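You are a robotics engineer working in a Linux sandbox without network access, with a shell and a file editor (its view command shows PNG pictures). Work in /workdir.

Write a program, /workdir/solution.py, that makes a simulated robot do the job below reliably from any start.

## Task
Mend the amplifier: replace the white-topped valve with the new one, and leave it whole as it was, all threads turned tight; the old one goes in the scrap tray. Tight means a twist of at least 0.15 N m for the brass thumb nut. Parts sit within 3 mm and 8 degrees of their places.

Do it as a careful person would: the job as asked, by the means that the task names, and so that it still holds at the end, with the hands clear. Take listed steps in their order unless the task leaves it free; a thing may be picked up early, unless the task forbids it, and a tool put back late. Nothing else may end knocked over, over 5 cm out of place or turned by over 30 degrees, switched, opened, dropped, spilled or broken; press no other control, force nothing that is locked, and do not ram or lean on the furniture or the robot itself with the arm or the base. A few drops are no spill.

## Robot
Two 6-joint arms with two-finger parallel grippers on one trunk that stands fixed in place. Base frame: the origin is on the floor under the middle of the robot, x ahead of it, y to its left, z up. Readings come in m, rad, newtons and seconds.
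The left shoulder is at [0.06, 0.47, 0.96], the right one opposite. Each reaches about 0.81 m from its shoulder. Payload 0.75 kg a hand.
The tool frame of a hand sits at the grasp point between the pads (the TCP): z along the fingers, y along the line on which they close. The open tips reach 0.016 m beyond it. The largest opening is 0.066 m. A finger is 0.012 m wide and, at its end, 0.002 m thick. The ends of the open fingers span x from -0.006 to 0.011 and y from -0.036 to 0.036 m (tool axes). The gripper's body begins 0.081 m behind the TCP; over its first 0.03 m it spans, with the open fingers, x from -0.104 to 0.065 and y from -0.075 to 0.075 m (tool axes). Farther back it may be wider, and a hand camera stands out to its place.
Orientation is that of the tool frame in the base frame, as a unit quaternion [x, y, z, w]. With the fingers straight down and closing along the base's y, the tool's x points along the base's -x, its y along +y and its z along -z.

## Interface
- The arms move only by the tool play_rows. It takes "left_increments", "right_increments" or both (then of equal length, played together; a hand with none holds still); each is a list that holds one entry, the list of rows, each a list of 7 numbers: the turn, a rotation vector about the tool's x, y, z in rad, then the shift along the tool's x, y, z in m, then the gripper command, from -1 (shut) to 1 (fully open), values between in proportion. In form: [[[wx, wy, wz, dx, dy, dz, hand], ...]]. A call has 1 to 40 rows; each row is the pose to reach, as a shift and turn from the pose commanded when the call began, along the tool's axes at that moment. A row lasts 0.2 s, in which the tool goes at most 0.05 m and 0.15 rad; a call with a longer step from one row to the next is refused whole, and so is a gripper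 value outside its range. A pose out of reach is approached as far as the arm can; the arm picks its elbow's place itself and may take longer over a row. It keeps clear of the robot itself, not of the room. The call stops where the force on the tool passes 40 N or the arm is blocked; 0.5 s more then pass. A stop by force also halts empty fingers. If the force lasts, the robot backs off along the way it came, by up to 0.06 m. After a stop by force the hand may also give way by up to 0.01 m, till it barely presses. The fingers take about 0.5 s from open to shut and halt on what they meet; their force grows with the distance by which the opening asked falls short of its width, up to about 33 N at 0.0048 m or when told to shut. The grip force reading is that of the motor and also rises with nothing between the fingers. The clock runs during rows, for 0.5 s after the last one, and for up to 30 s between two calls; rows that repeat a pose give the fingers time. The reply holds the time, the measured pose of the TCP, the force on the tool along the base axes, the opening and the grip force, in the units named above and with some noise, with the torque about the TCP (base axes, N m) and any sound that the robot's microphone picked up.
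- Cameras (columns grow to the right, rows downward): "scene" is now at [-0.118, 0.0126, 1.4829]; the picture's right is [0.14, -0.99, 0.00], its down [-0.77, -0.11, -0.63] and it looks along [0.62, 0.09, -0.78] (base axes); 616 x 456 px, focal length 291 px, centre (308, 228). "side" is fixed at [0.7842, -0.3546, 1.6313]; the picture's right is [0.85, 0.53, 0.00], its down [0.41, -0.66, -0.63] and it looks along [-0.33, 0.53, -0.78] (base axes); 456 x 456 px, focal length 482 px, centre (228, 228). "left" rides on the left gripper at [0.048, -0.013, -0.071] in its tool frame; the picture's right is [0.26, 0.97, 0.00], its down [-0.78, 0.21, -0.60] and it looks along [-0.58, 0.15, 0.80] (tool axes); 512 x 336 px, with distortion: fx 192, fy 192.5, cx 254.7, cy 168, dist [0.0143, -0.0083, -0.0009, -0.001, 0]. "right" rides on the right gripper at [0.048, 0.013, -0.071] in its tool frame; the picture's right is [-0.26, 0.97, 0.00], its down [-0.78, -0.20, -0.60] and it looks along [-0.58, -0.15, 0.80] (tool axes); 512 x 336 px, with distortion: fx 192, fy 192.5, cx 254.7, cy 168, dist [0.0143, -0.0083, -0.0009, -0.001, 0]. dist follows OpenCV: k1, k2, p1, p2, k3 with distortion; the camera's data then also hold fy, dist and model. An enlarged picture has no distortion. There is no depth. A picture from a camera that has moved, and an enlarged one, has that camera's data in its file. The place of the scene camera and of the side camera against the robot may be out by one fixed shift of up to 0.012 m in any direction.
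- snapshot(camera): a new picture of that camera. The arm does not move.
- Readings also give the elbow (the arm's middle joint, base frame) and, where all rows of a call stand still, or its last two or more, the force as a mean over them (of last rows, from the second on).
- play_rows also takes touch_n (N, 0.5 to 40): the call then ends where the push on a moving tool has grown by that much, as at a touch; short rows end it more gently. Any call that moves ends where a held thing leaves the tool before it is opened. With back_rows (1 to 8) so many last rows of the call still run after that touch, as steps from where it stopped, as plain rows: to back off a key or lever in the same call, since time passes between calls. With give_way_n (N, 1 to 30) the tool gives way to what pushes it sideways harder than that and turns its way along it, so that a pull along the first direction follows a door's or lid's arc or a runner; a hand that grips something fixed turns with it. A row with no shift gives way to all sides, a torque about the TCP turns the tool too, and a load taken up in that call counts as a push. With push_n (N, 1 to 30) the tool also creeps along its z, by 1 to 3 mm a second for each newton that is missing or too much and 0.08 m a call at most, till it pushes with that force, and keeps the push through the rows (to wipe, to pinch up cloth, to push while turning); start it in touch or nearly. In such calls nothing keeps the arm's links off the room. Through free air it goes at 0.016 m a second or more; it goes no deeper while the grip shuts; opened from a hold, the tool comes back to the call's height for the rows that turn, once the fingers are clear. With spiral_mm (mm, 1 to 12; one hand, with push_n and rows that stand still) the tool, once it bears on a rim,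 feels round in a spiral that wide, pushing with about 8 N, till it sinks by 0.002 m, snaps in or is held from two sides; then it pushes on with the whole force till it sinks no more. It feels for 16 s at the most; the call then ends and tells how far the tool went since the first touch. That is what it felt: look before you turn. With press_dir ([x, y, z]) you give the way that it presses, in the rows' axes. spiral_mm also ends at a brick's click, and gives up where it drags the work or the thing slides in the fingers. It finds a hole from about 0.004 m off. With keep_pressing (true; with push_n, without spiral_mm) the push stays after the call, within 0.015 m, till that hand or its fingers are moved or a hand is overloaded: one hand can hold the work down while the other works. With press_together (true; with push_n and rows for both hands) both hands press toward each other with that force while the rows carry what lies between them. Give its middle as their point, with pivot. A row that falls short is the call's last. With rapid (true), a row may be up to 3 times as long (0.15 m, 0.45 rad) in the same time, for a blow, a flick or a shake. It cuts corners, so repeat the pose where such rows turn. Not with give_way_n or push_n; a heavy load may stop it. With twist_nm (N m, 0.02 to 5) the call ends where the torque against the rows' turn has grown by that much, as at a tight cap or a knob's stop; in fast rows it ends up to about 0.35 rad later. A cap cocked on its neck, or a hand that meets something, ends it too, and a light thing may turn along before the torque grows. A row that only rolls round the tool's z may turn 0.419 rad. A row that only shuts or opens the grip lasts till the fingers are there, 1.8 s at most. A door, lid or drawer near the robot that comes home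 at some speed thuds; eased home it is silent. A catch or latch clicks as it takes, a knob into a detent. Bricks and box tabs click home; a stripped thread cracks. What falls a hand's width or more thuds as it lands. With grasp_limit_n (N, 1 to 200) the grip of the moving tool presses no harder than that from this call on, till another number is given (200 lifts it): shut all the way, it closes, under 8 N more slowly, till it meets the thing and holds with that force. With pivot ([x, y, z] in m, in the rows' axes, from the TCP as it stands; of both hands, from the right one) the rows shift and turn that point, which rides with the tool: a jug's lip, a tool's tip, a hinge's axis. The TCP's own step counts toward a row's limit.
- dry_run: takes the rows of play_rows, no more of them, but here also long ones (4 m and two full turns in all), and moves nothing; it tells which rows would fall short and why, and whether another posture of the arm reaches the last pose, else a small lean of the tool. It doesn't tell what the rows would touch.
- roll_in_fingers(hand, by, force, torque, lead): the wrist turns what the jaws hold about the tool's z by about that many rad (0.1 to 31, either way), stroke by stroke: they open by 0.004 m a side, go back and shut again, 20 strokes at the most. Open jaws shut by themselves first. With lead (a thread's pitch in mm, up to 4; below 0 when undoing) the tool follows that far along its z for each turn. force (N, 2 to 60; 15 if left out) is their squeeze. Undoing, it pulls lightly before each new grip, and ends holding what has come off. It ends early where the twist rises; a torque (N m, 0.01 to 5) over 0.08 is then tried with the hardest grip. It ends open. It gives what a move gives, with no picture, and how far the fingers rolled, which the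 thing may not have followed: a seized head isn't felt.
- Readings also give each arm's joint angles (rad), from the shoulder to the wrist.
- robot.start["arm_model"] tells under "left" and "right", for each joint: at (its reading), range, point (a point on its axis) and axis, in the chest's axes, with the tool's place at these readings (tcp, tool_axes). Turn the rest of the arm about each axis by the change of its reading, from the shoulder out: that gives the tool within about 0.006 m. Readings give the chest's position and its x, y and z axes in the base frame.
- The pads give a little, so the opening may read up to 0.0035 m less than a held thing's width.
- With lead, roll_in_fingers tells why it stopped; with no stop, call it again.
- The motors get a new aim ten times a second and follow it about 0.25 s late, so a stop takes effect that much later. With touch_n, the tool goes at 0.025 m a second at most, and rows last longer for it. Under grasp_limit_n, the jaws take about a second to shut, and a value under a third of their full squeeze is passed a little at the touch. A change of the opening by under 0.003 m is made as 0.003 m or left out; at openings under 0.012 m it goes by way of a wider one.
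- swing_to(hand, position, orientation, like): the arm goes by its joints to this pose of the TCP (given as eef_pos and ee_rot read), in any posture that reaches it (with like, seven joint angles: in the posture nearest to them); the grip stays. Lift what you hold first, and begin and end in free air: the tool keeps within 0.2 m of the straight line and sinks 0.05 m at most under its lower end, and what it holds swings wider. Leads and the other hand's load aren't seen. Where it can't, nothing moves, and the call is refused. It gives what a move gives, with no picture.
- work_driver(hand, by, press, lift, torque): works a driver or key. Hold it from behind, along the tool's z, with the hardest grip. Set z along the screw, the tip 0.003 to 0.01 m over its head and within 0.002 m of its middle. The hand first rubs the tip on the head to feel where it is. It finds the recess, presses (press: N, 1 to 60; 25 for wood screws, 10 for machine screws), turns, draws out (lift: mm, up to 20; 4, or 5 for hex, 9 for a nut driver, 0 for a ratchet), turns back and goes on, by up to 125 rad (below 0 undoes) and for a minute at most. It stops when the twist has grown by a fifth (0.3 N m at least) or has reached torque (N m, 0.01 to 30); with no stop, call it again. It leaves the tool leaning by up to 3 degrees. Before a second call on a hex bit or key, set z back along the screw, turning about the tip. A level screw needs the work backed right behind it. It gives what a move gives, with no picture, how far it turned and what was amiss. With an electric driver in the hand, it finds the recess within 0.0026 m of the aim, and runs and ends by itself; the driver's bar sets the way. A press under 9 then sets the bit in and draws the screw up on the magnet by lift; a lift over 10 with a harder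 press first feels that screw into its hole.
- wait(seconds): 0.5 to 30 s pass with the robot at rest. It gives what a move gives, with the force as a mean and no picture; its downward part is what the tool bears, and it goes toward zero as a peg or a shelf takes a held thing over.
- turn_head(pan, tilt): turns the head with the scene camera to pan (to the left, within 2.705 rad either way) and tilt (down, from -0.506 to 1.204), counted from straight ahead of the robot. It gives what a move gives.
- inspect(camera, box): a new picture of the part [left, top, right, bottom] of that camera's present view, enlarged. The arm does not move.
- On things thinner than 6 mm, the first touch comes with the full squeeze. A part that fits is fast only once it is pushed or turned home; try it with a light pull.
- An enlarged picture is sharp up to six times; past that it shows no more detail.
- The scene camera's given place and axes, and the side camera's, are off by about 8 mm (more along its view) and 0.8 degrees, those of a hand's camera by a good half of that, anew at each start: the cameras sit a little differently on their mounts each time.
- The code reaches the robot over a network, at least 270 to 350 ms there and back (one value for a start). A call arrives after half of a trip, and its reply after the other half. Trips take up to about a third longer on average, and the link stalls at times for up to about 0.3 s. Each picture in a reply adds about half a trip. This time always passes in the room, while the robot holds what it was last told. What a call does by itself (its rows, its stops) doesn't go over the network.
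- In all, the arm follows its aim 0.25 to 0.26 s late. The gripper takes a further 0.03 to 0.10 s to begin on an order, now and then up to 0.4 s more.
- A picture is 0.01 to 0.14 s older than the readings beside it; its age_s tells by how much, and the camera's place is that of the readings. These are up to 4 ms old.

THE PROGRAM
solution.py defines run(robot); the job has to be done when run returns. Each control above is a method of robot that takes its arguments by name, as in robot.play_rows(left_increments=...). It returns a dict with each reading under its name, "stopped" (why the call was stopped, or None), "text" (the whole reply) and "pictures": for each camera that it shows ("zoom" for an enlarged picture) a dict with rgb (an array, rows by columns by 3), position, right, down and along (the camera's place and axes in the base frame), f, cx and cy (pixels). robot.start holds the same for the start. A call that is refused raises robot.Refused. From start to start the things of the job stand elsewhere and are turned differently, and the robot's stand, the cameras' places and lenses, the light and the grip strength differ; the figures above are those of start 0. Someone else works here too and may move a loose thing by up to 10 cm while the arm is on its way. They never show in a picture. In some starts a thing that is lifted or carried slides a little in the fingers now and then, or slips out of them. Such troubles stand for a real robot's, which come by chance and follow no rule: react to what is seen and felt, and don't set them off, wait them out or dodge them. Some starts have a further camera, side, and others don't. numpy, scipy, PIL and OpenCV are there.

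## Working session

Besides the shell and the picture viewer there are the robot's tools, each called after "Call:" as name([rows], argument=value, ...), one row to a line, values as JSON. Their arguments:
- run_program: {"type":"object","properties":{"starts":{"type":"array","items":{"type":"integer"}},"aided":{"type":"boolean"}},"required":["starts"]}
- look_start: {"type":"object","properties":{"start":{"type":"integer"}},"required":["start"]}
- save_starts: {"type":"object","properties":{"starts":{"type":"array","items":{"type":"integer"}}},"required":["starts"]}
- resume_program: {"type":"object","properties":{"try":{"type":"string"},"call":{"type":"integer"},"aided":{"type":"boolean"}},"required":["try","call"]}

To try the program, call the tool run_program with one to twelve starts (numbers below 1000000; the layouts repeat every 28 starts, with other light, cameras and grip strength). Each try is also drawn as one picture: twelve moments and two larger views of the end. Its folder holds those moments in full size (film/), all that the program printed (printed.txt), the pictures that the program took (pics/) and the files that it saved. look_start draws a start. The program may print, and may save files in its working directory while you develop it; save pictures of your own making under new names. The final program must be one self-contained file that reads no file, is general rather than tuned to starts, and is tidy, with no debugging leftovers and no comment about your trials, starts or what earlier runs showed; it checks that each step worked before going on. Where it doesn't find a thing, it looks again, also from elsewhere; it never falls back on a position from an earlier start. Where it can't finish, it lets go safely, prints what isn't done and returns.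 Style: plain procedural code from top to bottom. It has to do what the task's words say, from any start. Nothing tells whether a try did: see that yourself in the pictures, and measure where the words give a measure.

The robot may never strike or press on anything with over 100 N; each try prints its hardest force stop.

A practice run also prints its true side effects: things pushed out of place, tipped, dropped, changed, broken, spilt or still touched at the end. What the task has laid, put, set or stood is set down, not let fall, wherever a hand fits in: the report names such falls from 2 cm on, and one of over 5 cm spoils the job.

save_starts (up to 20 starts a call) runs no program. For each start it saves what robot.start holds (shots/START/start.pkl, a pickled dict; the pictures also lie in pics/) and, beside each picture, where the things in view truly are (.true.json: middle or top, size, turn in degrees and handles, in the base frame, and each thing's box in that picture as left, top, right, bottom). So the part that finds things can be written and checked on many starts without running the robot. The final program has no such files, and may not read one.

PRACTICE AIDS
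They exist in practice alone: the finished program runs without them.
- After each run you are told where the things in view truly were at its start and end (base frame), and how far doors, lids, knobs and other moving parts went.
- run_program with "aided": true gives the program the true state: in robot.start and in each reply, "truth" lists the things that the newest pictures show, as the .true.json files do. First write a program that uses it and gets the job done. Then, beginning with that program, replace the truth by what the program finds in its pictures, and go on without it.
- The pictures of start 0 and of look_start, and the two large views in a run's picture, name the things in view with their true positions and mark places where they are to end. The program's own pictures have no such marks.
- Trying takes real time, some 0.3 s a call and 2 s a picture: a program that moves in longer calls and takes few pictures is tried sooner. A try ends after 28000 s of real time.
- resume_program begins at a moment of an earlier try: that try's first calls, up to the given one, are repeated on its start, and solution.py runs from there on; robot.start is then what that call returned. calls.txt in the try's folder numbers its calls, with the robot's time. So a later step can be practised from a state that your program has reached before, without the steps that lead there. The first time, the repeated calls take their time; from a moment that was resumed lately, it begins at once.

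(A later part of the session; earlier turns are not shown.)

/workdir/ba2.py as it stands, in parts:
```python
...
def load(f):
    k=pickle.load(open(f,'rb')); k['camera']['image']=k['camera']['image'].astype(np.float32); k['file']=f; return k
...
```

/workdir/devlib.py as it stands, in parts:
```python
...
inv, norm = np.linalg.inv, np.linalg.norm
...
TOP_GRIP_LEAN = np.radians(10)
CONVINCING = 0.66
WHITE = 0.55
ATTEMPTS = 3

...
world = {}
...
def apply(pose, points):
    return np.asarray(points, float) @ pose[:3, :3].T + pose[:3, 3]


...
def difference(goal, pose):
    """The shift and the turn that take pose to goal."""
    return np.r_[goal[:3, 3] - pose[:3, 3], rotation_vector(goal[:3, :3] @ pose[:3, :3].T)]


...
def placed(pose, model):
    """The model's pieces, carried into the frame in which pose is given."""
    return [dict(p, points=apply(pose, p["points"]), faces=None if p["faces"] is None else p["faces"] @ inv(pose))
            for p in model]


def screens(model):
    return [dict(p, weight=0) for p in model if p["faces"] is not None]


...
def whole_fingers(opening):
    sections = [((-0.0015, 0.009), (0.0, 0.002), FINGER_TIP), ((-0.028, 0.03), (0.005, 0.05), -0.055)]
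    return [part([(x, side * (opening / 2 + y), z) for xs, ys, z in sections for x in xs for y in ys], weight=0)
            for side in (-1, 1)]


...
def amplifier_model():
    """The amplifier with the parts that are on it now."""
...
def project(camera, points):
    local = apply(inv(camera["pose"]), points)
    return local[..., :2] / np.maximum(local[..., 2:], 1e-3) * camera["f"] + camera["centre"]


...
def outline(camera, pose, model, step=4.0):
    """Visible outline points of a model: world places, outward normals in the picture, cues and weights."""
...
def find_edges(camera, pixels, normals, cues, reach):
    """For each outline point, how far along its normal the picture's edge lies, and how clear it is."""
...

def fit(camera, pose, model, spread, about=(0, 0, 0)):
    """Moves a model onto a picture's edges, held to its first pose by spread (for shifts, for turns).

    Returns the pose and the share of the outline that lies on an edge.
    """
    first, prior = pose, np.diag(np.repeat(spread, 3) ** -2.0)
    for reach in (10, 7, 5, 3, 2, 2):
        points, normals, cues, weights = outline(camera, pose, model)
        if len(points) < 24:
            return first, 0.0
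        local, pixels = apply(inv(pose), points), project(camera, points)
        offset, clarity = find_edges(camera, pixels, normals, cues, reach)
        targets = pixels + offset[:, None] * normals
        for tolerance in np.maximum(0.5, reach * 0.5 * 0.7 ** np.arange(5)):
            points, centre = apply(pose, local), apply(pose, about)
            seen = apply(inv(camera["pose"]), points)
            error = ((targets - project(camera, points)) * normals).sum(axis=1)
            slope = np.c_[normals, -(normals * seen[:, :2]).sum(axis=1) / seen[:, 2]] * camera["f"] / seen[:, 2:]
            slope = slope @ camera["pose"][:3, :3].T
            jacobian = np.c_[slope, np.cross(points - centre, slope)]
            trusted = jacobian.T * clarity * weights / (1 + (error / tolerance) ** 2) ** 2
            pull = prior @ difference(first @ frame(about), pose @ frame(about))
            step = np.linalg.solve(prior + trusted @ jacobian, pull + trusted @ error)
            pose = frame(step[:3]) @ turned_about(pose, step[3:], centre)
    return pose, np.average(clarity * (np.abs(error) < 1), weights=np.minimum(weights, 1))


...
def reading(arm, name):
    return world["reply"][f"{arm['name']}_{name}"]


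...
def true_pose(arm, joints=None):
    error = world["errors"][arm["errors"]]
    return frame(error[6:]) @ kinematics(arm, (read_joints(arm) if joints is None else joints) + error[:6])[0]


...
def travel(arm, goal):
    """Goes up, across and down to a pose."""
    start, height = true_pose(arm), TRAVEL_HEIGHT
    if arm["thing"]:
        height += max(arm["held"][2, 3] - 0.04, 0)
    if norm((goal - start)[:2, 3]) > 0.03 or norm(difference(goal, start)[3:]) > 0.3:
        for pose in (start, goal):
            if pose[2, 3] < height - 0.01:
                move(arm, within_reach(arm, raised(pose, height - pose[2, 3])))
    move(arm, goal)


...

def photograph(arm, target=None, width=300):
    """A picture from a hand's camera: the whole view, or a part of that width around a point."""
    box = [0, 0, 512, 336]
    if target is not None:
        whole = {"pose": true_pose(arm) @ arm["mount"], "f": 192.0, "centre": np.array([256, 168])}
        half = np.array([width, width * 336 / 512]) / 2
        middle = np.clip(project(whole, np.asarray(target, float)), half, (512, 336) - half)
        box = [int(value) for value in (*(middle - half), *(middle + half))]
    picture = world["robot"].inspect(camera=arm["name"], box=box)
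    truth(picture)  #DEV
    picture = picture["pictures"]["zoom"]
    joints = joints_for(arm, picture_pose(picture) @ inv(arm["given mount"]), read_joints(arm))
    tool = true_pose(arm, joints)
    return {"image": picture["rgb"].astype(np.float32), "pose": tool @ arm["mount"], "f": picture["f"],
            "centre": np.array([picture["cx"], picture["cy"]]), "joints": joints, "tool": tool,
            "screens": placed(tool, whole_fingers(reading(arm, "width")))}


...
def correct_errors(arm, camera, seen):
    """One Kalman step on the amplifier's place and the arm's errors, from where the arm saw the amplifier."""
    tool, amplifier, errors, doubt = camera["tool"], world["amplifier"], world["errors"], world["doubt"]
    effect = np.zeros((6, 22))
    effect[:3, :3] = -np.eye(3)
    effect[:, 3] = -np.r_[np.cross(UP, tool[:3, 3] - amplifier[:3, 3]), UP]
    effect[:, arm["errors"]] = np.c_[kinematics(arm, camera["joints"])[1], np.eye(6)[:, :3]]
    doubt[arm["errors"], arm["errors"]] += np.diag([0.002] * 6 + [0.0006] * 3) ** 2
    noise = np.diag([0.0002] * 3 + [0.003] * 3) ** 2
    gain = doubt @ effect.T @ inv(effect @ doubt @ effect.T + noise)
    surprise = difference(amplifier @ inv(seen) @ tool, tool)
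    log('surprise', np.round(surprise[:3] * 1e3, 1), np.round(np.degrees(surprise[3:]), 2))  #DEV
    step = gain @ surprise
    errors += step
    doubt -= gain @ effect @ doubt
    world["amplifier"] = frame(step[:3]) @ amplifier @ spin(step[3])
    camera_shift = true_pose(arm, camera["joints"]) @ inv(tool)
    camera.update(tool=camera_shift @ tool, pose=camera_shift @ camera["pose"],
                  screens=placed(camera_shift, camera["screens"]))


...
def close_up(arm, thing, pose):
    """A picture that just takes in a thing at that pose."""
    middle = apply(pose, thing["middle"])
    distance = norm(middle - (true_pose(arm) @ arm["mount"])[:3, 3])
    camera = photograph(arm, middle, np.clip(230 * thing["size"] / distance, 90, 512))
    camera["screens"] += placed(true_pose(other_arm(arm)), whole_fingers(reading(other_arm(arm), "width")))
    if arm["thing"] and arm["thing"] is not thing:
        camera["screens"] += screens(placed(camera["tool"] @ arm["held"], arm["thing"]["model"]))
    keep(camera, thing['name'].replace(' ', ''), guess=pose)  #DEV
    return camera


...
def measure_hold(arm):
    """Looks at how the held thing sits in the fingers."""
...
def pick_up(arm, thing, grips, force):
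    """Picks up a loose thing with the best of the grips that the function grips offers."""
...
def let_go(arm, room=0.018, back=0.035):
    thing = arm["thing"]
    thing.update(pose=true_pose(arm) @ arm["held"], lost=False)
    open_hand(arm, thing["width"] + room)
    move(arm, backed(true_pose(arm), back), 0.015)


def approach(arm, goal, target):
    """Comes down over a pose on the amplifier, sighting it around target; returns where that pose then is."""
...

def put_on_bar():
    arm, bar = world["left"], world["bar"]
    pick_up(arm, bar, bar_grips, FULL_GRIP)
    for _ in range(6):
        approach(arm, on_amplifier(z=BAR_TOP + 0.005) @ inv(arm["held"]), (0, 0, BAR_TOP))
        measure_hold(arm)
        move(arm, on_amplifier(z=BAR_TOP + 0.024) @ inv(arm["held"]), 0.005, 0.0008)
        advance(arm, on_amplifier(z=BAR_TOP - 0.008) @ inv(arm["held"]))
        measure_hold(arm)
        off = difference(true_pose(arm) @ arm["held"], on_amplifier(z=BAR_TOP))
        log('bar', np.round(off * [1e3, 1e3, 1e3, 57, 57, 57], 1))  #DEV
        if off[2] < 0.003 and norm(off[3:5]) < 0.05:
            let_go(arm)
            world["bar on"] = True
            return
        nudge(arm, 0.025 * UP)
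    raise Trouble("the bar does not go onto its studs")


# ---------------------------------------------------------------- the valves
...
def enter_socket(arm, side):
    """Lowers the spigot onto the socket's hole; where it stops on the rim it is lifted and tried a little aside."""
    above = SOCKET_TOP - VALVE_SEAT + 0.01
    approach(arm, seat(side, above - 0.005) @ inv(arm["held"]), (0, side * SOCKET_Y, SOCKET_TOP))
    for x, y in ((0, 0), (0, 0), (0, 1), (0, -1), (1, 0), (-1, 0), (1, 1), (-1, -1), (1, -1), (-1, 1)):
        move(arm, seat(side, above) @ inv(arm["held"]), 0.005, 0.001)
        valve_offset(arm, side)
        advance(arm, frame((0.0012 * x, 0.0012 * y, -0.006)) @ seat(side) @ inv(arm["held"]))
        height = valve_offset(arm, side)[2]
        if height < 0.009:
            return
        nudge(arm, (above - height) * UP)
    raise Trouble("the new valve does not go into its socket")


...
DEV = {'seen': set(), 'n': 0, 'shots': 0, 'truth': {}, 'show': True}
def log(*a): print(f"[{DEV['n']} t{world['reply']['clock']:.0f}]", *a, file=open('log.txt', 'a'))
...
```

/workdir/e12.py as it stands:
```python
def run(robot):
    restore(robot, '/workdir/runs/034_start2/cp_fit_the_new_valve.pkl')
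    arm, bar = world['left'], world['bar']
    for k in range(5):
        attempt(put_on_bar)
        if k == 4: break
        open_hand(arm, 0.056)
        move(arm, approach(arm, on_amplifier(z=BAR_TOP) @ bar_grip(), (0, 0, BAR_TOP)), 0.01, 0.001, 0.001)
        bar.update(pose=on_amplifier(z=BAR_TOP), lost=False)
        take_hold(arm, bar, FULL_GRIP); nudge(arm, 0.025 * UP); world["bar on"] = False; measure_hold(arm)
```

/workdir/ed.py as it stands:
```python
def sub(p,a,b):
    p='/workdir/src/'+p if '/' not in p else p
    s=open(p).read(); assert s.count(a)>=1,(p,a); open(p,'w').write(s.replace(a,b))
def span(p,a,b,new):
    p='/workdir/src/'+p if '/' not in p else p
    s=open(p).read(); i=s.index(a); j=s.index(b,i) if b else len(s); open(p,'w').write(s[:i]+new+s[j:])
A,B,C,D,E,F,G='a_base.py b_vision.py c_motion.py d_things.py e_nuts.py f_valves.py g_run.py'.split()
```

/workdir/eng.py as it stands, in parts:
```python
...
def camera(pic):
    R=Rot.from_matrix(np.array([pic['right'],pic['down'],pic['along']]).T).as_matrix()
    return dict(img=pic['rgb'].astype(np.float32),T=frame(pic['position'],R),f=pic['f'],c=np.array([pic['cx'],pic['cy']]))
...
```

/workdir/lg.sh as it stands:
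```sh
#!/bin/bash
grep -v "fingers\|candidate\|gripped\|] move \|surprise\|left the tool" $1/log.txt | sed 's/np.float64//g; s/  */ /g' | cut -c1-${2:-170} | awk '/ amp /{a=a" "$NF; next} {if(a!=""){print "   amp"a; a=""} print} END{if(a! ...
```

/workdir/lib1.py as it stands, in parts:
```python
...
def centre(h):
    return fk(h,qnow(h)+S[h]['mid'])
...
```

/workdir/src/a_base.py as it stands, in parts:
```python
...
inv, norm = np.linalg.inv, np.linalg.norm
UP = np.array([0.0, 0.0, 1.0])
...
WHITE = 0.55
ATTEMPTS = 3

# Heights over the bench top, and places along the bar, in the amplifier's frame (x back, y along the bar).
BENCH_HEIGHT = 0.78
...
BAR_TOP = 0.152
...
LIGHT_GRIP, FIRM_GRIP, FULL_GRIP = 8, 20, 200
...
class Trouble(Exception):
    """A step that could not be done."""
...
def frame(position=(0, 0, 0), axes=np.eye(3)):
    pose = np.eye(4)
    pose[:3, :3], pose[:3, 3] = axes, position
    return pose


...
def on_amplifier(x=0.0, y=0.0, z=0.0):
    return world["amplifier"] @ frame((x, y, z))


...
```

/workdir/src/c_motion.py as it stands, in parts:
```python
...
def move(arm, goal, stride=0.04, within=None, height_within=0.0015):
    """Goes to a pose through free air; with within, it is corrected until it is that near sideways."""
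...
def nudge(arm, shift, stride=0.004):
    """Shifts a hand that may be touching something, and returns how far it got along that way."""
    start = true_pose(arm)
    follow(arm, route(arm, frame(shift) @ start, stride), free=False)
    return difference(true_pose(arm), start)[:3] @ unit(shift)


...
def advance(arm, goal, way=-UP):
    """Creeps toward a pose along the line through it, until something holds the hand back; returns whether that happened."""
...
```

View /workdir/v/a.png

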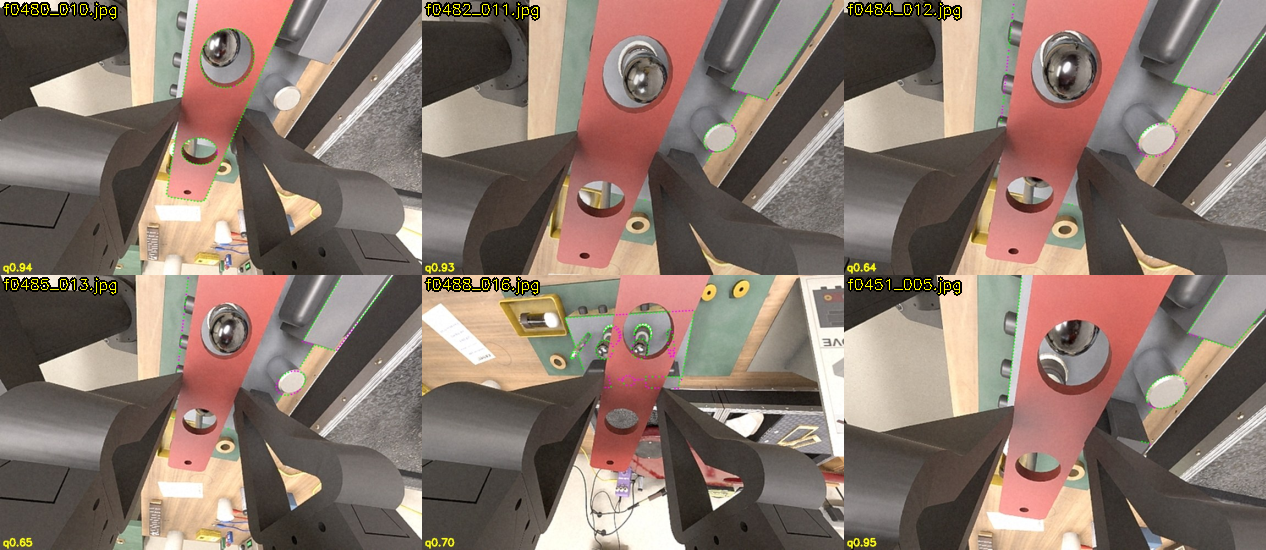

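```bash
cd /workdir && grep "^\[48[0-5]\|^\[4[45]" runs/035_start2/log.txt | grep surprise; python3 - <<'EOF'
from ed import *
sub(B,'''def fit(camera, pose, model, spread, about=(0, 0, 0)):''','''def edge_slopes(camera, points, normals, centre):
    """How many pixels each outline point moves along its normal for a shift, and for a turn about centre."""
    seen = apply(inv(camera["pose"]), points)
    slope = np.c_[normals, -(normals * seen[:, :2]).sum(axis=1) / seen[:, 2]] * camera["f"] / seen[:, 2:]
    slope = slope @ camera["pose"][:3, :3].T
    return np.c_[slope, np.cross(points - centre, slope)]


def uncertainty(camera, pose, model, centre):
    """The covariance of a fitted pose's shift and turn, from the edges that the picture shows."""
    points, normals, cues, weights = outline(camera, pose, model)
    offset, clarity = find_edges(camera, project(camera, points), normals, cues, 2)
    slopes = edge_slopes(camera, points, normals, centre) / EDGE_ERROR
    return inv(np.eye(6) + (slopes.T * clarity * weights * (np.abs(offset) < 1)) @ slopes)


def fit(camera, pose, model, spread, about=(0, 0, 0)):''')
sub(B,'''            seen = apply(inv(camera["pose"]), points)
            error = ((targets - project(camera, points)) * normals).sum(axis=1)
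            slope = np.c_[normals, -(normals * seen[:, :2]).sum(axis=1) / seen[:, 2]] * camera["f"] / seen[:, 2:]
            slope = slope @ camera["pose"][:3, :3].T
            jacobian = np.c_[slope, np.cross(points - centre, slope)]
''','''            error = ((targets - project(camera, points)) * normals).sum(axis=1)
            jacobian = edge_slopes(camera, points, normals, centre)
''')
sub(A,'CONVINCING = 0.66\n','CONVINCING = 0.66\nEDGE_ERROR = 2.0\n')
sub(C,'''    noise = np.diag([0.0002] * 3 + [0.003] * 3) ** 2
''','''    noise = np.diag([0.0002] * 3 + [0.003] * 3) ** 2 + uncertainty(camera, seen, amplifier_model(), tool[:3, 3])
''')
sub(C,'''np.round(np.degrees(surprise[3:]), 2))''','''np.round(np.degrees(surprise[3:]), 2), 'sd', np.round(np.sqrt(np.diag(noise))[:3] * 1e3, 2))''')
sub(C,'''def photograph(arm, target=None, width=300):
    """A picture from a hand's camera: the whole view, or a part of that width around a point."""''','''def photograph(arm, target=None, width=300, subject=None):
    """A picture from a hand's camera: the whole view, or a part of that width around a point.

    The fingers hide what is behind them, and so does a held thing unless it is the subject.
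    """''')
sub(C,'''    tool = true_pose(arm, joints)
    return {"image": picture["rgb"].astype(np.float32), "pose": tool @ arm["mount"], "f": picture["f"],
            "centre": np.array([picture["cx"], picture["cy"]]), "joints": joints, "tool": tool,
            "screens": placed(tool, whole_fingers(reading(arm, "width")))}''','''    tool, in_the_way = true_pose(arm, joints), whole_fingers(reading(arm, "width"))
    if arm["thing"] and arm["thing"] is not subject:
        in_the_way += screens(placed(arm["held"], arm["thing"]["model"]))
    return {"image": picture["rgb"].astype(np.float32), "pose": tool @ arm["mount"], "f": picture["f"],
            "centre": np.array([picture["cx"], picture["cy"]]), "joints": joints, "tool": tool,
            "screens": placed(tool, in_the_way)}''')
sub(C,'''    if arm["thing"]:
        camera["screens"] += screens(placed(camera["tool"] @ arm["held"], arm["thing"]["model"]))
    keep''','''    keep''')
sub(D,'''np.clip(230 * thing["size"] / distance, 90, 512))''','''np.clip(230 * thing["size"] / distance, 90, 512), thing)''')
sub(D,'''    if arm["thing"] and arm["thing"] is not thing:
        camera["screens"] += screens(placed(camera["tool"] @ arm["held"], arm["thing"]["model"]))
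''','')
EOF
python3 build.py lib; cat > t25.py <<'EOF'
from devlib import *
import glob,pickle,sys
for f in sorted(glob.glob(sys.argv[1])):
    k=pickle.load(open(f,'rb')); c=k['camera']; c['image']=c['image'].astype(np.float32)
    world['valves'],world['nuts'],world['bar on']=k['state']; m=amplifier_model(); A=k['amplifier']
    mid=apply(inv(A),c['tool'][:3,3]); pose,q=fit(c,A,m,(.01,.06),mid)
    U=uncertainty(c,pose,m,c['tool'][:3,3]); s=difference(A@inv(pose)@c['tool'],c['tool'])
    print(f[-13:-8],k['state'],'q%.2f'%q,'n',len(outline(c,pose,m)[0]),'sd',np.round(np.sqrt(np.diag(U))*[1e3,1e3,1e3,57,57,57],2),'s',np.round(s*[1e3,1e3,1e3,57,57,57],1))
EOF
python3 t25.py 'runs/034_start2/k*_amp.pkl' | awk 'NR%3==0' ; python3 t25.py 'runs/035_start2/k*_amp.pkl'
```

```text
[449 t877] surprise [-0.5 -1.1  0.1] [ 0.12 -0.02 -0.23]
[451 t879] surprise [-0.3  0.4 -0.3] [-0.02 -0.08 -0.05]
[482 t918] surprise [ 0.5 -1.1  1. ] [0.18 0.43 0.11]
k0019 ({1, -1}, {1, -1}, True) q0.98 n 417 sd [0.19 0.16 0.35 0.12 0.1  0.1 ] s [ 0.  -0.1  0.1  0.  -0.1  0.1]
k0248 ({1, -1}, set(), True) q0.97 n 444 sd [0.17 0.3  0.3  0.18 0.11 0.1 ] s [-0.5 -0.8  0.7 -0.  -0.2 -0. ]
k0280 ({1, -1}, set(), False) q0.95 n 395 sd [0.2  0.22 0.26 0.14 0.12 0.1 ] s [ 0.   0.1 -0.2 -0.2  0.  -0. ]
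k0288 ({1, -1}, set(), False) q0.81 n 332 sd [0.09 0.09 0.21 0.12 0.09 0.09] s [ 0.1  0.1 -0.2 -0.1 -0.   0.1]
k0394 ({1}, set(), False) q0.89 n 207 sd [0.13 0.1  0.24 0.16 0.1  0.11] s [ 0.2  0.  -0.1 -0.   0.1  0.1]
k0417 ({1}, set(), False) q0.92 n 199 sd [0.1  0.09 0.23 0.15 0.09 0.1 ] s [ 0.2  0.8  0.2 -0.1  0.   0.1]
k0448 ({1, -1}, set(), False) q0.96 n 139 sd [0.93 1.28 0.59 0.76 0.38 0.37] s [-0.1  0.4 -0.1 -0.  -0.1 -0. ]
k0481 ({1, -1}, set(), False) q0.95 n 151 sd [1.14 1.6  0.61 0.71 0.4  0.36] s [-0.1 -0.6 -0.3  0.   0.1 -0. ]
k0496 ({1, -1}, set(), False) q0.95 n 148 sd [0.99 1.25 0.57 0.67 0.39 0.36] s [-0.3  0.  -0.3  0.1 -0.   0. ]
k0525 ({1, -1}, set(), False) q0.95 n 151 sd [1.11 1.64 0.61 0.71 0.38 0.35] s [-0.1 -0.2  0.4 -0.   0.  -0. ]
k0548 ({1, -1}, set(), False) q0.94 n 147 sd [0.94 1.24 0.54 0.67 0.37 0.36] s [ 0.   0.4  0.1 -0.  -0.   0. ]
k0573 ({1, -1}, set(), False) q0.96 n 150 sd [1.12 1.63 0.63 0.71 0.37 0.35] s [-0.2 -0.4  0.1 -0.   0.  -0.1]
k0591 ({1, -1}, set(), False) q0.94 n 148 sd [0.95 1.23 0.57 0.67 0.38 0.35] s [ 0.   0.4 -0.1  0.1 -0.1  0. ]
k0640 ({1, -1}, set(), True) q0.94 n 559 sd [0.22 0.21 0.25 0.09 0.1  0.08] s [ 1.5  1.8 -1.3  0.   0.6  0.2]
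k0839 ({1, -1}, {-1}, True) q0.96 n 316 sd [0.22 0.26 0.35 0.17 0.11 0.12] s [ 0.2 -0.1 -0.   0.3  0.3  0.3]
k0936 ({1, -1}, {1, -1}, True) q0.86 n 429 sd [0.2  0.22 0.3  0.14 0.13 0.13] s [ 2.7 -0.2 -2.5  0.2 -0.1 -0.3]
k0449 ({1, -1}, set(), False) q0.96 n 149 sd [1.13 1.54 0.6  0.71 0.4  0.36] s [-0.5 -1.1  0.1  0.1 -0.  -0.2]
k0451 ({1, -1}, set(), False) q0.95 n 141 sd [0.94 1.25 0.58 0.73 0.38 0.37] s [-0.3  0.4 -0.3 -0.  -0.1 -0.1]
k0472 ({1, -1}, set(), True) q0.97 n 436 sd [0.17 0.31 0.3  0.19 0.11 0.1 ] s [-1.3  1.2  0.1 -0.1 -0.4 -0.1]
k0474 ({1, -1}, set(), True) q0.96 n 458 sd [0.1  0.18 0.21 0.16 0.09 0.09] s [ 0.3  0.2 -0.  -0.1 -0.2 -0. ]
k0482 ({1, -1}, set(), False) q0.93 n 120 sd [1.43 2.95 2.51 0.98 0.55 0.85] s [ 0.5 -1.1  1.   0.2  0.4  0.1]
k0484 ({1, -1}, set(), False) q0.64 n 152 sd [0.91 1.12 0.57 0.52 0.36 0.51] s [  5.4   3.5 -11.1  -2.5  -0.4  -1.6]
k0485 ({1, -1}, set(), False) q0.65 n 127 sd [1.23 1.79 0.8  0.76 0.51 0.72] s [  7.5   3.6 -11.6  -3.    0.1  -0.9]
k0495 ({1, -1}, set(), False) q0.96 n 402 sd [0.33 0.35 0.33 0.16 0.15 0.12] s [ 0.   0.3  0.1 -0.2 -0.   0.1]
k0497 ({1, -1}, set(), False) q0.93 n 428 sd [0.19 0.23 0.24 0.13 0.12 0.1 ] s [ 0.4  0.2  0.1 -0.1 -0.   0.1]
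```

```bash
cd /workdir && python3 - <<'EOF'
from ed import *
span(E,'def put_on_bar():',None,'''def put_on_bar():
    """Sights the posts from beside them, where the bar does not hide them, and lowers it onto their studs."""
    arm, bar = world["left"], world["bar"]
    pick_up(arm, bar, bar_grips, FULL_GRIP)
    for x, y in SEEKING:
        approach(arm, on_amplifier(-0.05, 0, BAR_TOP + 0.008) @ inv(arm["held"]), (0, 0, BAR_TOP - 0.03))
        measure_hold(arm)
        move(arm, on_amplifier(x, y, BAR_TOP + 0.026) @ inv(arm["held"]), 0.01, 0.0008)
        advance(arm, on_amplifier(x, y, BAR_TOP - 0.008) @ inv(arm["held"]))
        measure_hold(arm)
        off = difference(true_pose(arm) @ arm["held"], on_amplifier(z=BAR_TOP))
        log('bar', np.round(off * [1e3, 1e3, 1e3, 57, 57, 57], 1))  #DEV
        if off[2] < 0.003 and norm(off[3:5]) < 0.05:
            let_go(arm)
            world["bar on"] = True
            return
        nudge(arm, (0.03 - off[2]) * UP)
    raise Trouble("the bar does not go onto its studs")
''')
sub(A,'ATTEMPTS = 3\n','ATTEMPTS = 3\nSEEKING = 0.001 * np.array([(0, 0), (0, 0), (0, 1), (0, -1), (1, 0), (-1, 0), (1, 1), (-1, -1), (1, -1), (-1, 1)])\n')
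sub(F,'for x, y in ((0, 0), (0, 0), (0, 1), (0, -1), (1, 0), (-1, 0), (1, 1), (-1, -1), (1, -1), (-1, 1)):','for x, y in SEEKING:')
sub(F,'frame((0.0012 * x, 0.0012 * y, -0.006))','frame((x, y, -0.006))')
EOF
sed -i 's/        attempt(put_on_bar)/        put_on_bar()/' e12.py; python3 build.py e12.py
```

```text
(no output)
```

Call:
resume_program(try="034_start2", call=427, aided=true)

```text
start 2: the program ran to its end; ended at 1005 s after 121 calls; force stops 0; side effects: none; picture: runs/036_start2/film.png
truly, at the start (base frame, m): retainer bar middle [0.48, 0.14, 0.928], turned -90.0 degrees; valve middle [0.48, 0.172, 0.882], turned -90.0 degrees; valve middle [0.664, -0.116, 0.795], turned 33.0 degrees; brass thumb nut middle [0.48, 0.225, 0.939], turned -90.0 degrees; brass thumb nut middle [0.48, 0.055, 0.939], turned -90.0 degrees; white-topped valve middle [0.48, 0.108, 0.882], turned -90.0 degrees; scrap top [0.45, -0.07, 0.796], turned -90.0 degrees; scrap tray middle [0.45, -0.07, 0.807], turned -90.0 degrees; amplifier chassis middle [0.514, 0.14, 0.865], turned -90.0 degrees; service work board middle [0.51, 0.13, 0.793], turned -90.0 degrees
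truly, at the end (base frame, m): retainer bar middle [0.226, -0.046, 0.049], turned -64.0 degrees; valve middle [0.48, 0.172, 0.882], turned -90.0 degrees; valve middle [0.48, 0.108, 0.882], turned -11.0 degrees; brass thumb nut middle [0.427, 0.345, 0.799], turned -164.0 degrees; brass thumb nut middle [0.429, 0.291, 0.799], turned -111.0 degrees; white-topped valve middle [0.456, -0.067, 0.812], turned -2.0 degrees; scrap top [0.45, -0.07, 0.796], turned -90.0 degrees; amplifier chassis middle [0.514, 0.14, 0.865], turned -90.0 degrees; service work board middle [0.51, 0.13, 0.793], turned -90.0 degrees; scrap tray middle [0.45, -0.07, 0.807], turned -90.0 degrees; cavity cover middle [0.803, 0.19, 0.932], turned -90.0 degrees; job sheet middle [0.5, -0.365, 0.781], its own corners [[0.416, -0.332, 0.78], [0.441, -0.434, 0.781], [0.584, -0.398, 0.78], [0.559, -0.296, 0.78]], 100% lying open; yellow guitar plug middle [0.71, -0.123, 0.787], turned 58.0 degrees
crash
```

```bash
cd /workdir && cat runs/036_start2/log.txt | grep -v "fingers\|] amp" | sed 's/np.float64//g; s/  */ /g' | cut -c1-250
```

```text
[427 t844] chose 3.12 lean 11.0 crowding 0.0146
[428 t846] SAID left None :: stops so far: 1, the hardest at 40 N
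[432 t853] sight bar 1.0 [ 0.3 1.2 0.7 0.2 -0.2 0.5]
[435 t857] move 2 [-0.8 0.4 -0.6 2.1 3. 0.7]
[436 t857] sight bar 1.0 [-0.1 -0.3 -0.6 -0. 0. -0.1]
[437 t859] move 0 [-0. 0.6 0.1 2.3 1.2 0.3]
[442 t866] lags (no touch) -0.7(1.0,0.2) -0.7(0.6,0.1) -0.7(0.5,-0.3) -0.8(0.4,-0.3) 0.0(-0.1,-0.0)
[443 t868] took bar 0.0368
[445 t869] hold bar 0.99 [-0.3 0.7 0.2 -0. -0.3 0.1] at [ 3. -0.2 8.8] [-0.189 0.002 -0.982]
[448 t876] surprise [-0.8 0.1 -0.3] [-0.16 -0.02 -0.34] sd [0.54 0.86 1.04]
[450 t878] surprise [ 0.2 0.5 -0.6] [-0.07 -0.08 -0.12] sd [0.44 0.48 0.69]
[451 t878] hold bar 0.91 [ 0.1 0. 0.2 -0.2 0.1 0.1] at [ 3. -0.1 9. ] [-0.19 -0.001 -0.982]
[452 t881] move 0 [ 0.3 0.2 0.7 -5.4 1.3 -5.8]
[460 t891] lags -0.3(0.1,0.7) 0.2(0.3,0.7) 0.6(0.2,0.5) -0.3(0.1,-0.2) 0.9(-0.4,-0.2) 2.2(-0.4,-0.5) 4.3(-0.5,-0.5) 6.6(-0.5,-0.7) [9.8, -6.4, 15.7]
[461 t891] hold bar 0.94 [-0.1 0. -0.1 0.2 0.8 -0.1] at [ 2.9 -0.1 8.9] [-0.205 0.003 -0.979]
[461 t891] bar [ 0.5 0.5 13. 0.2 -0. -0. ]
[465 t897] surprise [-0.2 -0.1 -0.3] [-0.14 -0.06 -0.14] sd [0.63 0.89 1.16]
[467 t899] surprise [ 0. -0.1 0.4] [-0.06 -0.01 0.04] sd [0.46 0.48 0.71]
[468 t899] hold bar 0.9 [ 1. 0. 4.3 -0. 0. -0. ] at [ 3.9 -0.1 13.2] [-0.205 0.003 -0.979]
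[469 t902] move 0 [ 0.4 0.6 1.3 -2.3 -8.2 -4.8]
[482 t919] lags -0.8(-0.2,-0.2) -0.0(-0.7,0.1) -0.7(-0.2,-0.3) 1.0(-0.4,-0.2) -0.3(0.2,-0.7) -1.5(0.7,-0.6) 0.5(0.3,-0.3) 1.5(-0.0,0.0) -2.0(-0.3,-0.2) -0.4(-0.2,-0.1) 0.8(-0.3,0.1) 2.1(-0.2,-0.0) 4.4(-0.2,-0.1) [10.1, -5.5, 13.5]
[483 t919] hold bar 0.97 [-0.1 -0. -0.1 0.1 0.6 -0. ] at [ 3.8 -0.1 13.2] [-0.215 0.004 -0.977]
[483 t919] bar [ 0.3 -0.1 -1.2 0.3 -0.3 -0. ]
[488 t926] surprise [-1.4 1.1 0.3] [-0.04 -0.44 -0.08] sd [0.26 0.36 0.36]
[490 t928] surprise [0.3 0.3 0. ] [-0.09 -0.21 -0.05] sd [0.22 0.26 0.29]
[492 t932] move 1 [ 0.8 0.1 0.3 -1.9 -7.8 -1.5]
[493 t934] took bar 0.0368
[495 t936] hold bar 0.94 [ 0.8 -1.1 0.1 -0.5 0.1 -0. ] at [ 4.1 -0.2 8.8] [ 0.001 -0.017 -1. ]
[498 t939] surprise [ 0.7 -1.1 -0.4] [0.12 0.34 0.02] sd [0.53 0.88 0.98]
[500 t941] surprise [ 0.6 -0.2 -0.3] [0.08 0.27 0.04] sd [0.42 0.54 0.66]
[501 t941] hold bar 0.92 [ 0. 0. 0.1 0. -0. -0. ] at [ 4.1 -0.2 8.8] [ 0.002 -0.017 -1. ]
[503 t946] move 1 [-0.3 -0.2 0.3 -0.4 0.4 -2.3]
[511 t956] lags -1.2(-0.7,-0.1) 0.2(-0.3,-0.2) -0.5(-0.1,0.7) 0.1(0.1,0.4) 1.3(-0.5,0.6) 3.6(-0.1,0.2) 3.9(0.1,-0.5) 6.3(-0.0,-0.5) [5.4, -4.3, 1.7]
[512 t956] hold bar 0.97 [-0.1 0. -0.1 0.3 0.5 -0. ] at [ 4.1 -0.2 8.7] [-0.007 -0.011 -1. ]
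[512 t956] bar [ 0.1 0.4 12.8 -0.1 -0.1 0.3]
[516 t961] surprise [-0.1 0. 0.2] [0.1 0.14 0.03] sd [0.54 0.86 0.97]
[518 t964] surprise [0.3 0.1 0.1] [0.02 0.1 0.01] sd [0.43 0.52 0.66]
[519 t964] hold bar 0.88 [ 0.1 -0. 0.1 -0.4 -0.1 0. ] at [ 4.1 -0.2 8.8] [-0.005 -0.018 -1. ]
[521 t968] move 1 [-0.5 -0.2 -0.8 3.2 5.6 -1.8]
[534 t985] lags -2.1(-0.0,-0.4) 0.7(-0.8,0.4) 0.3(-0.4,0.1) -1.0(-0.2,-0.0) -1.1(-0.0,-0.5) 1.2(-0.5,-0.6) 1.1(-0.4,-0.6) 1.4(-0.4,-0.7) 1.2(-0.4,-0.6) 1.4(-0.2,-0.5) 2.6(-0.6,-0.6) 3.5(-0.3,-0.6) 4.3(-0.5,-0.6) [17.4, -9.8, 8.4]
[535 t985] hold bar 0.98 [-0.1 0. -0.1 0.4 0.2 -0. ] at [ 4. -0.2 8.7] [-0.009 -0.01 -1. ]
[535 t985] bar [ 0.6 0.5 -1.1 0.2 -0. -0. ]
[540 t992] surprise [-1.5 0.2 0.6] [-0.07 -0.44 -0.1 ] sd [0.27 0.37 0.36]
[542 t994] surprise [0.5 0.3 0.3] [-0.04 -0.19 0.03] sd [0.22 0.27 0.29]
[543 t996] move 0 [-0.5 0.6 -0.5 -2.8 2.9 -2.6]
[544 t998] took bar 0.0368
[546 t1001] hold bar 0.93 [ 0.8 -0.1 -2.7 -0.3 0.2 0.1] at [ 4.4 -0.2 6.9] [ 0.004 -0.008 -1. ]
[548 t1005] SAID left stopped in row 2 (left hand): the held thing left the tool; the commanded pose is now the measured one :: heard: thud | stops so far: 1, the hardest at 40 N | stopped in row 2 (left hand): the held thing left the tool; the comma
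[548 t1005] CRASH put_on_bar()
 ~~~~~~~~~~^^
 File "solution.py", line 1326, in put_on_bar
 approach(arm, on_amplifier(-0.05, 0, BAR_TOP + 0.008) @ inv(arm["held"]), (0, 0, BAR_TOP - 0.03))
 ~~~~~~~~^^^^^^^^^^^^^^^^^^^^^^^^^^^^^^^^^^^^^^^^^^^^^^^^^^^^^^^^^^^^^^^^^^^^^^^^^^^^^^^^^^^^^^^^^
 File "solution.py", line 1089, in approach
 travel(arm, within_reach(arm, raised(world["amplifier"] @ goal, 0.05)))
 ~~~~~~^^^^^^^^^^^^^^^^^^^^^^^^^^^^^^^^^^^^^^^^^^^^^^^^^^^^^^^^^^^^^^^^^
 File "solution.py", line 643, in travel
 move(arm, goal)
 ~~~~^^^^^^^^^^^
 File "solution.py", line 605, in move
 stop = follow(arm, route(arm, goal, stride))
 File "solution.py", line 572, in follow
 stop = play(arm, aims[first:first + 40])
 File "solution.py", line 539, in play
```

```bash
cd /workdir && grep -l "thud" runs/*/log.txt; for f in $(grep -l "thud" runs/02*/log.txt); do echo $f; grep -B5 -m1 "thud" $f | cut -c1-200; done; ls runs/026*; grep -h "hold " runs/034_start2/log.txt runs/034_start22/log.txt runs/028*/log.txt | awk '{print $1,$2,$4,$5,$6,$7,$8,$9,$10,$11}' | grep -v " bar" | cut -c1-60 | paste - - - | head -20
```

```text
runs/022_start0/log.txt
runs/022_start3/log.txt
runs/035_start2/log.txt
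runs/036_start2/log.txt
runs/022_start0/log.txt
[64 t124] stroke 6 h 6.4 l p [ -2.  -84.7 178.9] q6 2.84 lead [ -1 -26 -13   4   4   8] F [2.5, -3.5, 0.0] T [0.04, 0.09, -0.02] w 0.0224 20.8
[64 t124]      nut [-2.7  0.5  7.6] [-1.6 -0.7  0. ] q0.32 ([0.428, 0.056, 0.945], -41.0, 2)
[67 t127] pulled l p [ -2.9 -83.6 184.4] q6 2.85 lead [ -1 -25 -21   3   8  -4] F [-12.2, 13.2, -7.3] T [-0.23, -0.2, 0.0] w 0.0224 20.6
[67 t127]      nut [-0.3 -2.2  6.9] [-0.  -0.1 -0. ] q0.07 ([0.426, 0.057, 0.951], -40.0, 2)
[74 t140] move 4 [ 0.5  0.4 -0.2 -2.4  0.4  0.8]
[75 t142] SAID left None :: heard: thud
runs/022_start3/log.txt
[62 t115] gripped l p [ -0.2 -84.7 177.2] q6 -2.90 lead [  1 -35  -8  -3   3   2] F [10.6, -16.6, 7.1] T [0.29, 0.2, 0.0] w 0.0237 22.0
[64 t119] stroke 6 h 6.4 l p [ -0.5 -85.2 178.2] q6 2.85 lead [  0 -30 -13  -2   9   5] F [6.6, -14.2, 3.9] T [0.17, 0.17, 0.01] w 0.0224 25.4
[64 t119]      nut [-2.6  0.6  5.9] [0.4 0.1 0. ] q0.75 ([0.33, 0.005, 0.945], 40.0, 0)
[68 t124] pulled l p [ -0.9 -84.1 180.1] q6 2.84 lead [  0 -29 -20  -2  11   4] F [2.4, -6.4, 0.4] T [-0.01, 0.02, 0.0] w 0.0224 25.2
[68 t124]      nut [-3.1  1.9  8.2] [0.6 0.2 0. ] q0.83 ([0.329, 0.006, 0.947], 40.0, 0)
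[69 t126] SAID left None :: heard: thud
runs/026_start0:
calls.txt
cp_barheld.pkl
cp_baroff.pkl
cp_nutoff-1.pkl
cp_nutoff1.pkl
f0003_001.jpg
f0005_002.jpg
f0006_003.jpg
f0008_004.jpg
f0008_005.jpg
f0008_006.jpg
f0008_007.jpg
f0010_008.jpg
f0012_009.jpg
f0053_010.jpg
f0053_011.jpg
f0067_012.jpg
f0069_013.jpg
f0119_014.jpg
f0119_015.jpg
f0135_016.jpg
f0137_017.jpg
f0142_018.jpg
f0142_019.jpg
f0155_020.jpg
f0155_021.jpg
film
film.png
k0010_amp.pkl
k0012_amp.pkl
k0067_amp.pkl
k0069_amp.pkl
k0135_amp.pkl
k0137_amp.pkl
log.txt
pics
printed.txt
solution.py

runs/026_start11:
calls.txt
f0003_001.jpg
f0005_002.jpg
f0006_003.jpg
f0008_004.jpg
f0008_005.jpg
f0008_006.jpg
f0008_007.jpg
f0010_008.jpg
f0010_009.jpg
f0012_010.jpg
f0012_011.jpg
f0053_012.jpg
f0053_013.jpg
film
film.png
k0010_amp.pkl
k0012_amp.pkl
log.txt
pics
printed.txt
solution.py

runs/026_start6:
calls.txt
cp_nutoff1.pkl
f0003_001.jpg
f0005_002.jpg
f0006_003.jpg
f0008_004.jpg
f0010_005.jpg
f0010_006.jpg
f0010_007.jpg
f0010_008.jpg
f0012_009.jpg
f0014_010.jpg
f0055_011.jpg
f0055_012.jpg
f0068_013.jpg
f0068_014.jpg
f0070_015.jpg
f0070_016.jpg
f0200_017.jpg
f0200_018.jpg
film
film.png
k0012_amp.pkl
k0014_amp.pkl
k0068_amp.pkl
k0070_amp.pkl
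log.txt
pics
printed.txt
solution.py
[64 t134] nut 0.91 [-0.1 0.6 0.2 -0.3 0.3 0.2]	[232 t512] nut 0.96 [ 0.7 -0.2 0.4 -0. 0.1	[293 t613] old valve 0.87 [ 1.7 -0.4 -1.4 -0.1
[297 t621] old valve 0.93 [-0. 0. 0.2 -0. 0.1	[311 t652] old valve 0.74 [ 1. 0.3 0.6 1.7	[316 t661] old valve 0.87 [-0.1 0.1 0.4 4.5 -0.2
[364 t745] new valve 0.78 [ 0.9 -7.4 1.4 -0.8	[368 t756] new valve 0.74 [ 0.2 0.1 -0.5 0.6	[383 t787] new valve 0.87 [ 0.5 0.7 0.2 -0.6
[395 t803] new valve 0.89 [-0.1 0. 0.1 0.1 -0.1	[401 t810] new valve 0.9 [ 0. -0. -0. 0.1	[405 t814] new valve 0.85 [ 0. -0. -0.1 -0.
[418 t830] new valve 0.91 [ 0.1 0. 0. -0.	[425 t839] new valve 0.87 [-0.6 -0.1 -0.2 0.8 -2.9	[637 t1112] nut 0.93 [ 0.4 -0.3 -0.4 -0.2 0.2
[643 t1120] nut 0.96 [ 1.5 -0.1 -1. -0. 0.1	[834 t1516] nut 0.94 [-0. 0.7 -0.5 -0.2 -0.1 0.9]	[840 t1523] nut 0.88 [ 0. -0. 1.3 0.2 0.3
[65 t131] nut 0.88 [ 0.1 0.4 0.6 -0.1 -0.2	[125 t256] nut 0.87 [-0.8 0.6 0.6 -0.7 0.1 0.4]	[60 t130] nut 0.67 [ 0.2 -0. 0.8 -0.5 0.1
[162 t354] nut 0.57 [-0.3 0.3 0.7 -0.1 0.1 -0.1]	[217 t443] old valve 0.89 [ 1.9 -0.4 -1.5 -0.	[221 t451] old valve 0.87 [-0.1 0. 0.4 0. 0.1
[235 t475] old valve 0.85 [ 0.1 -0. -0.2 -0.	[253 t504] old valve 0.59 [-0.5 -0.4 -2.9 -0.2 -1.8	[258 t515] old valve 0.58 [ 0.2 -0. -0.1 -0.3
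[293 t573] new valve 0.71 [ 1.6 -0.1 -0.7 0.1	[324 t625] new valve 0.79 [-1. -0.3 -0.1 0.7 -0.	[328 t634] new valve 0.74 [-0.1 0. 0.3 -0.3 -0.5
[348 t666] new valve 0.82 [ 0.2 0.6 1.3 -2.2	[358 t680] new valve 0.88 [-0. -0. 0.2 0.2 0.	[368 t691] new valve 0.9 [ 0.3 -0.1 -0.4 0.3
[373 t696] new valve 0.85 [-0.1 0. 0.3 0.1 0.1	[388 t714] new valve 0.87 [ 0.1 -0. -0.2 0.	[394 t721] new valve 0.89 [-0. -0. 0.1 0.1 0.
[405 t733] new valve 0.91 [ 0.1 -0.1 -0.4 -0.1	[412 t741] new valve 0.9 [-0.1 0. 0.3 0.1 0.4	[478 t835] nut 0.47 [ 0.8 -0.8 -0.5 0.4 0.2
[484 t843] nut 0.53 [ 0.1 -0. -0.1 -0.2 0.1	[588 t1036] nut 0.71 [ 0.1 0.7 -0.2 0.1 0.2	[594 t1043] nut 0.67 [ 0. -0. -0. -0.1 0.3
[70 t143] nut 0.54 [ 0.5 0.2 0.5 -0.4 -0.1	[233 t513] nut 0.58 [ 0.5 -0.1 0. -0.1 -0.	[288 t600] old valve 0.95 [ 3.9 -0.9 -1.4 -0.2
[292 t608] old valve 0.9 [ 0.4 -0. 0.6 0.1	[307 t634] old valve 0.68 [-0.9 -0.4 -1.4 -0.4 -6.2	[312 t644] old valve 0.6 [ 0.3 0. -0.9 0.
[62 t124] nut 0.6 [-0.5 0.4 1. 0.2 0.1 -0.2]	[224 t483] nut 0.56 [ 0.7 -0.6 0.4 -0.1 0.2	[282 t570] old valve 0.93 [ 3.2 -1. -1.8 -0.1
[286 t578] old valve 0.83 [ 0. -0. -0.1 -0.1	[295 t595] old valve 0.83 [ 0. 0. -0. -0.1	[309 t617] old valve 0.55 [-0.7 -0.7 -1.9 0.1 -2.
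[314 t628] old valve 0.63 [ 0. 0.1 0.2 -0.5	[392 t757] new valve 0.77 [-0.8 0.5 1. 0.5 -0.8	
```

```bash
cd /workdir && tail -n 12 runs/026_start0/log.txt | cut -c1-220; grep -h "hold bar" runs/028*/log.txt | cut -c1-130
```

```text
    try: _run(Counted(robot))
         ~~~~^^^^^^^^^^^^^^^^
  File "solution.py", line 1019, in run
    put_on_bar(); checkpoint('baron')
    ~~~~~~~~~~^^
  File "solution.py", line 954, in put_on_bar
    pick_up(arm, bar, lambda pose: bar_grip(pose, pose[:3, 1]), FULL_GRIP)
    ~~~~~~~^^^^^^^^^^^^^^^^^^^^^^^^^^^^^^^^^^^^^^^^^^^^^^^^^^^^^^^^^^^^^^^
  File "solution.py", line 743, in pick_up
    raise Trouble("lost")
<run_path>.Trouble: lost

[181 t385] hold bar 0.83 [ 0.4 -0.5  0.4 -0.1  0.  -0.1] at [ 4.7 -0.1  9.3] [ 0.    -0.003 -1.   ]
[433 t772] hold bar 0.94 [-0.1 -1.6 -0.2  1.2 -0.1 -0.3] at [ 2.1 -0.1 10.1] [-0.197  0.017 -0.98 ]
[439 t780] hold bar 0.85 [ 0.   0.1  0.2  0.1  0.1 -0. ] at [ 2.1  0.  10.3] [-0.198  0.019 -0.98 ]
[451 t796] hold bar 0.89 [-0.1 -0.  -0.  -0.   0.1  0.1] at [ 2.  -0.  10.3] [-0.201  0.018 -0.98 ]
[254 t546] hold bar 0.95 [ 0.   0.5  0.3 -0.1  0.3  0.1] at [ 4.4 -0.2  8.2] [ 0.001 -0.01  -1.   ]
[245 t515] hold bar 0.89 [ 1.  -0.2  0.5  0.1 -0.1  0.2] at [ 4.2 -0.1  8.6] [ 0.     0.002 -1.   ]
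```

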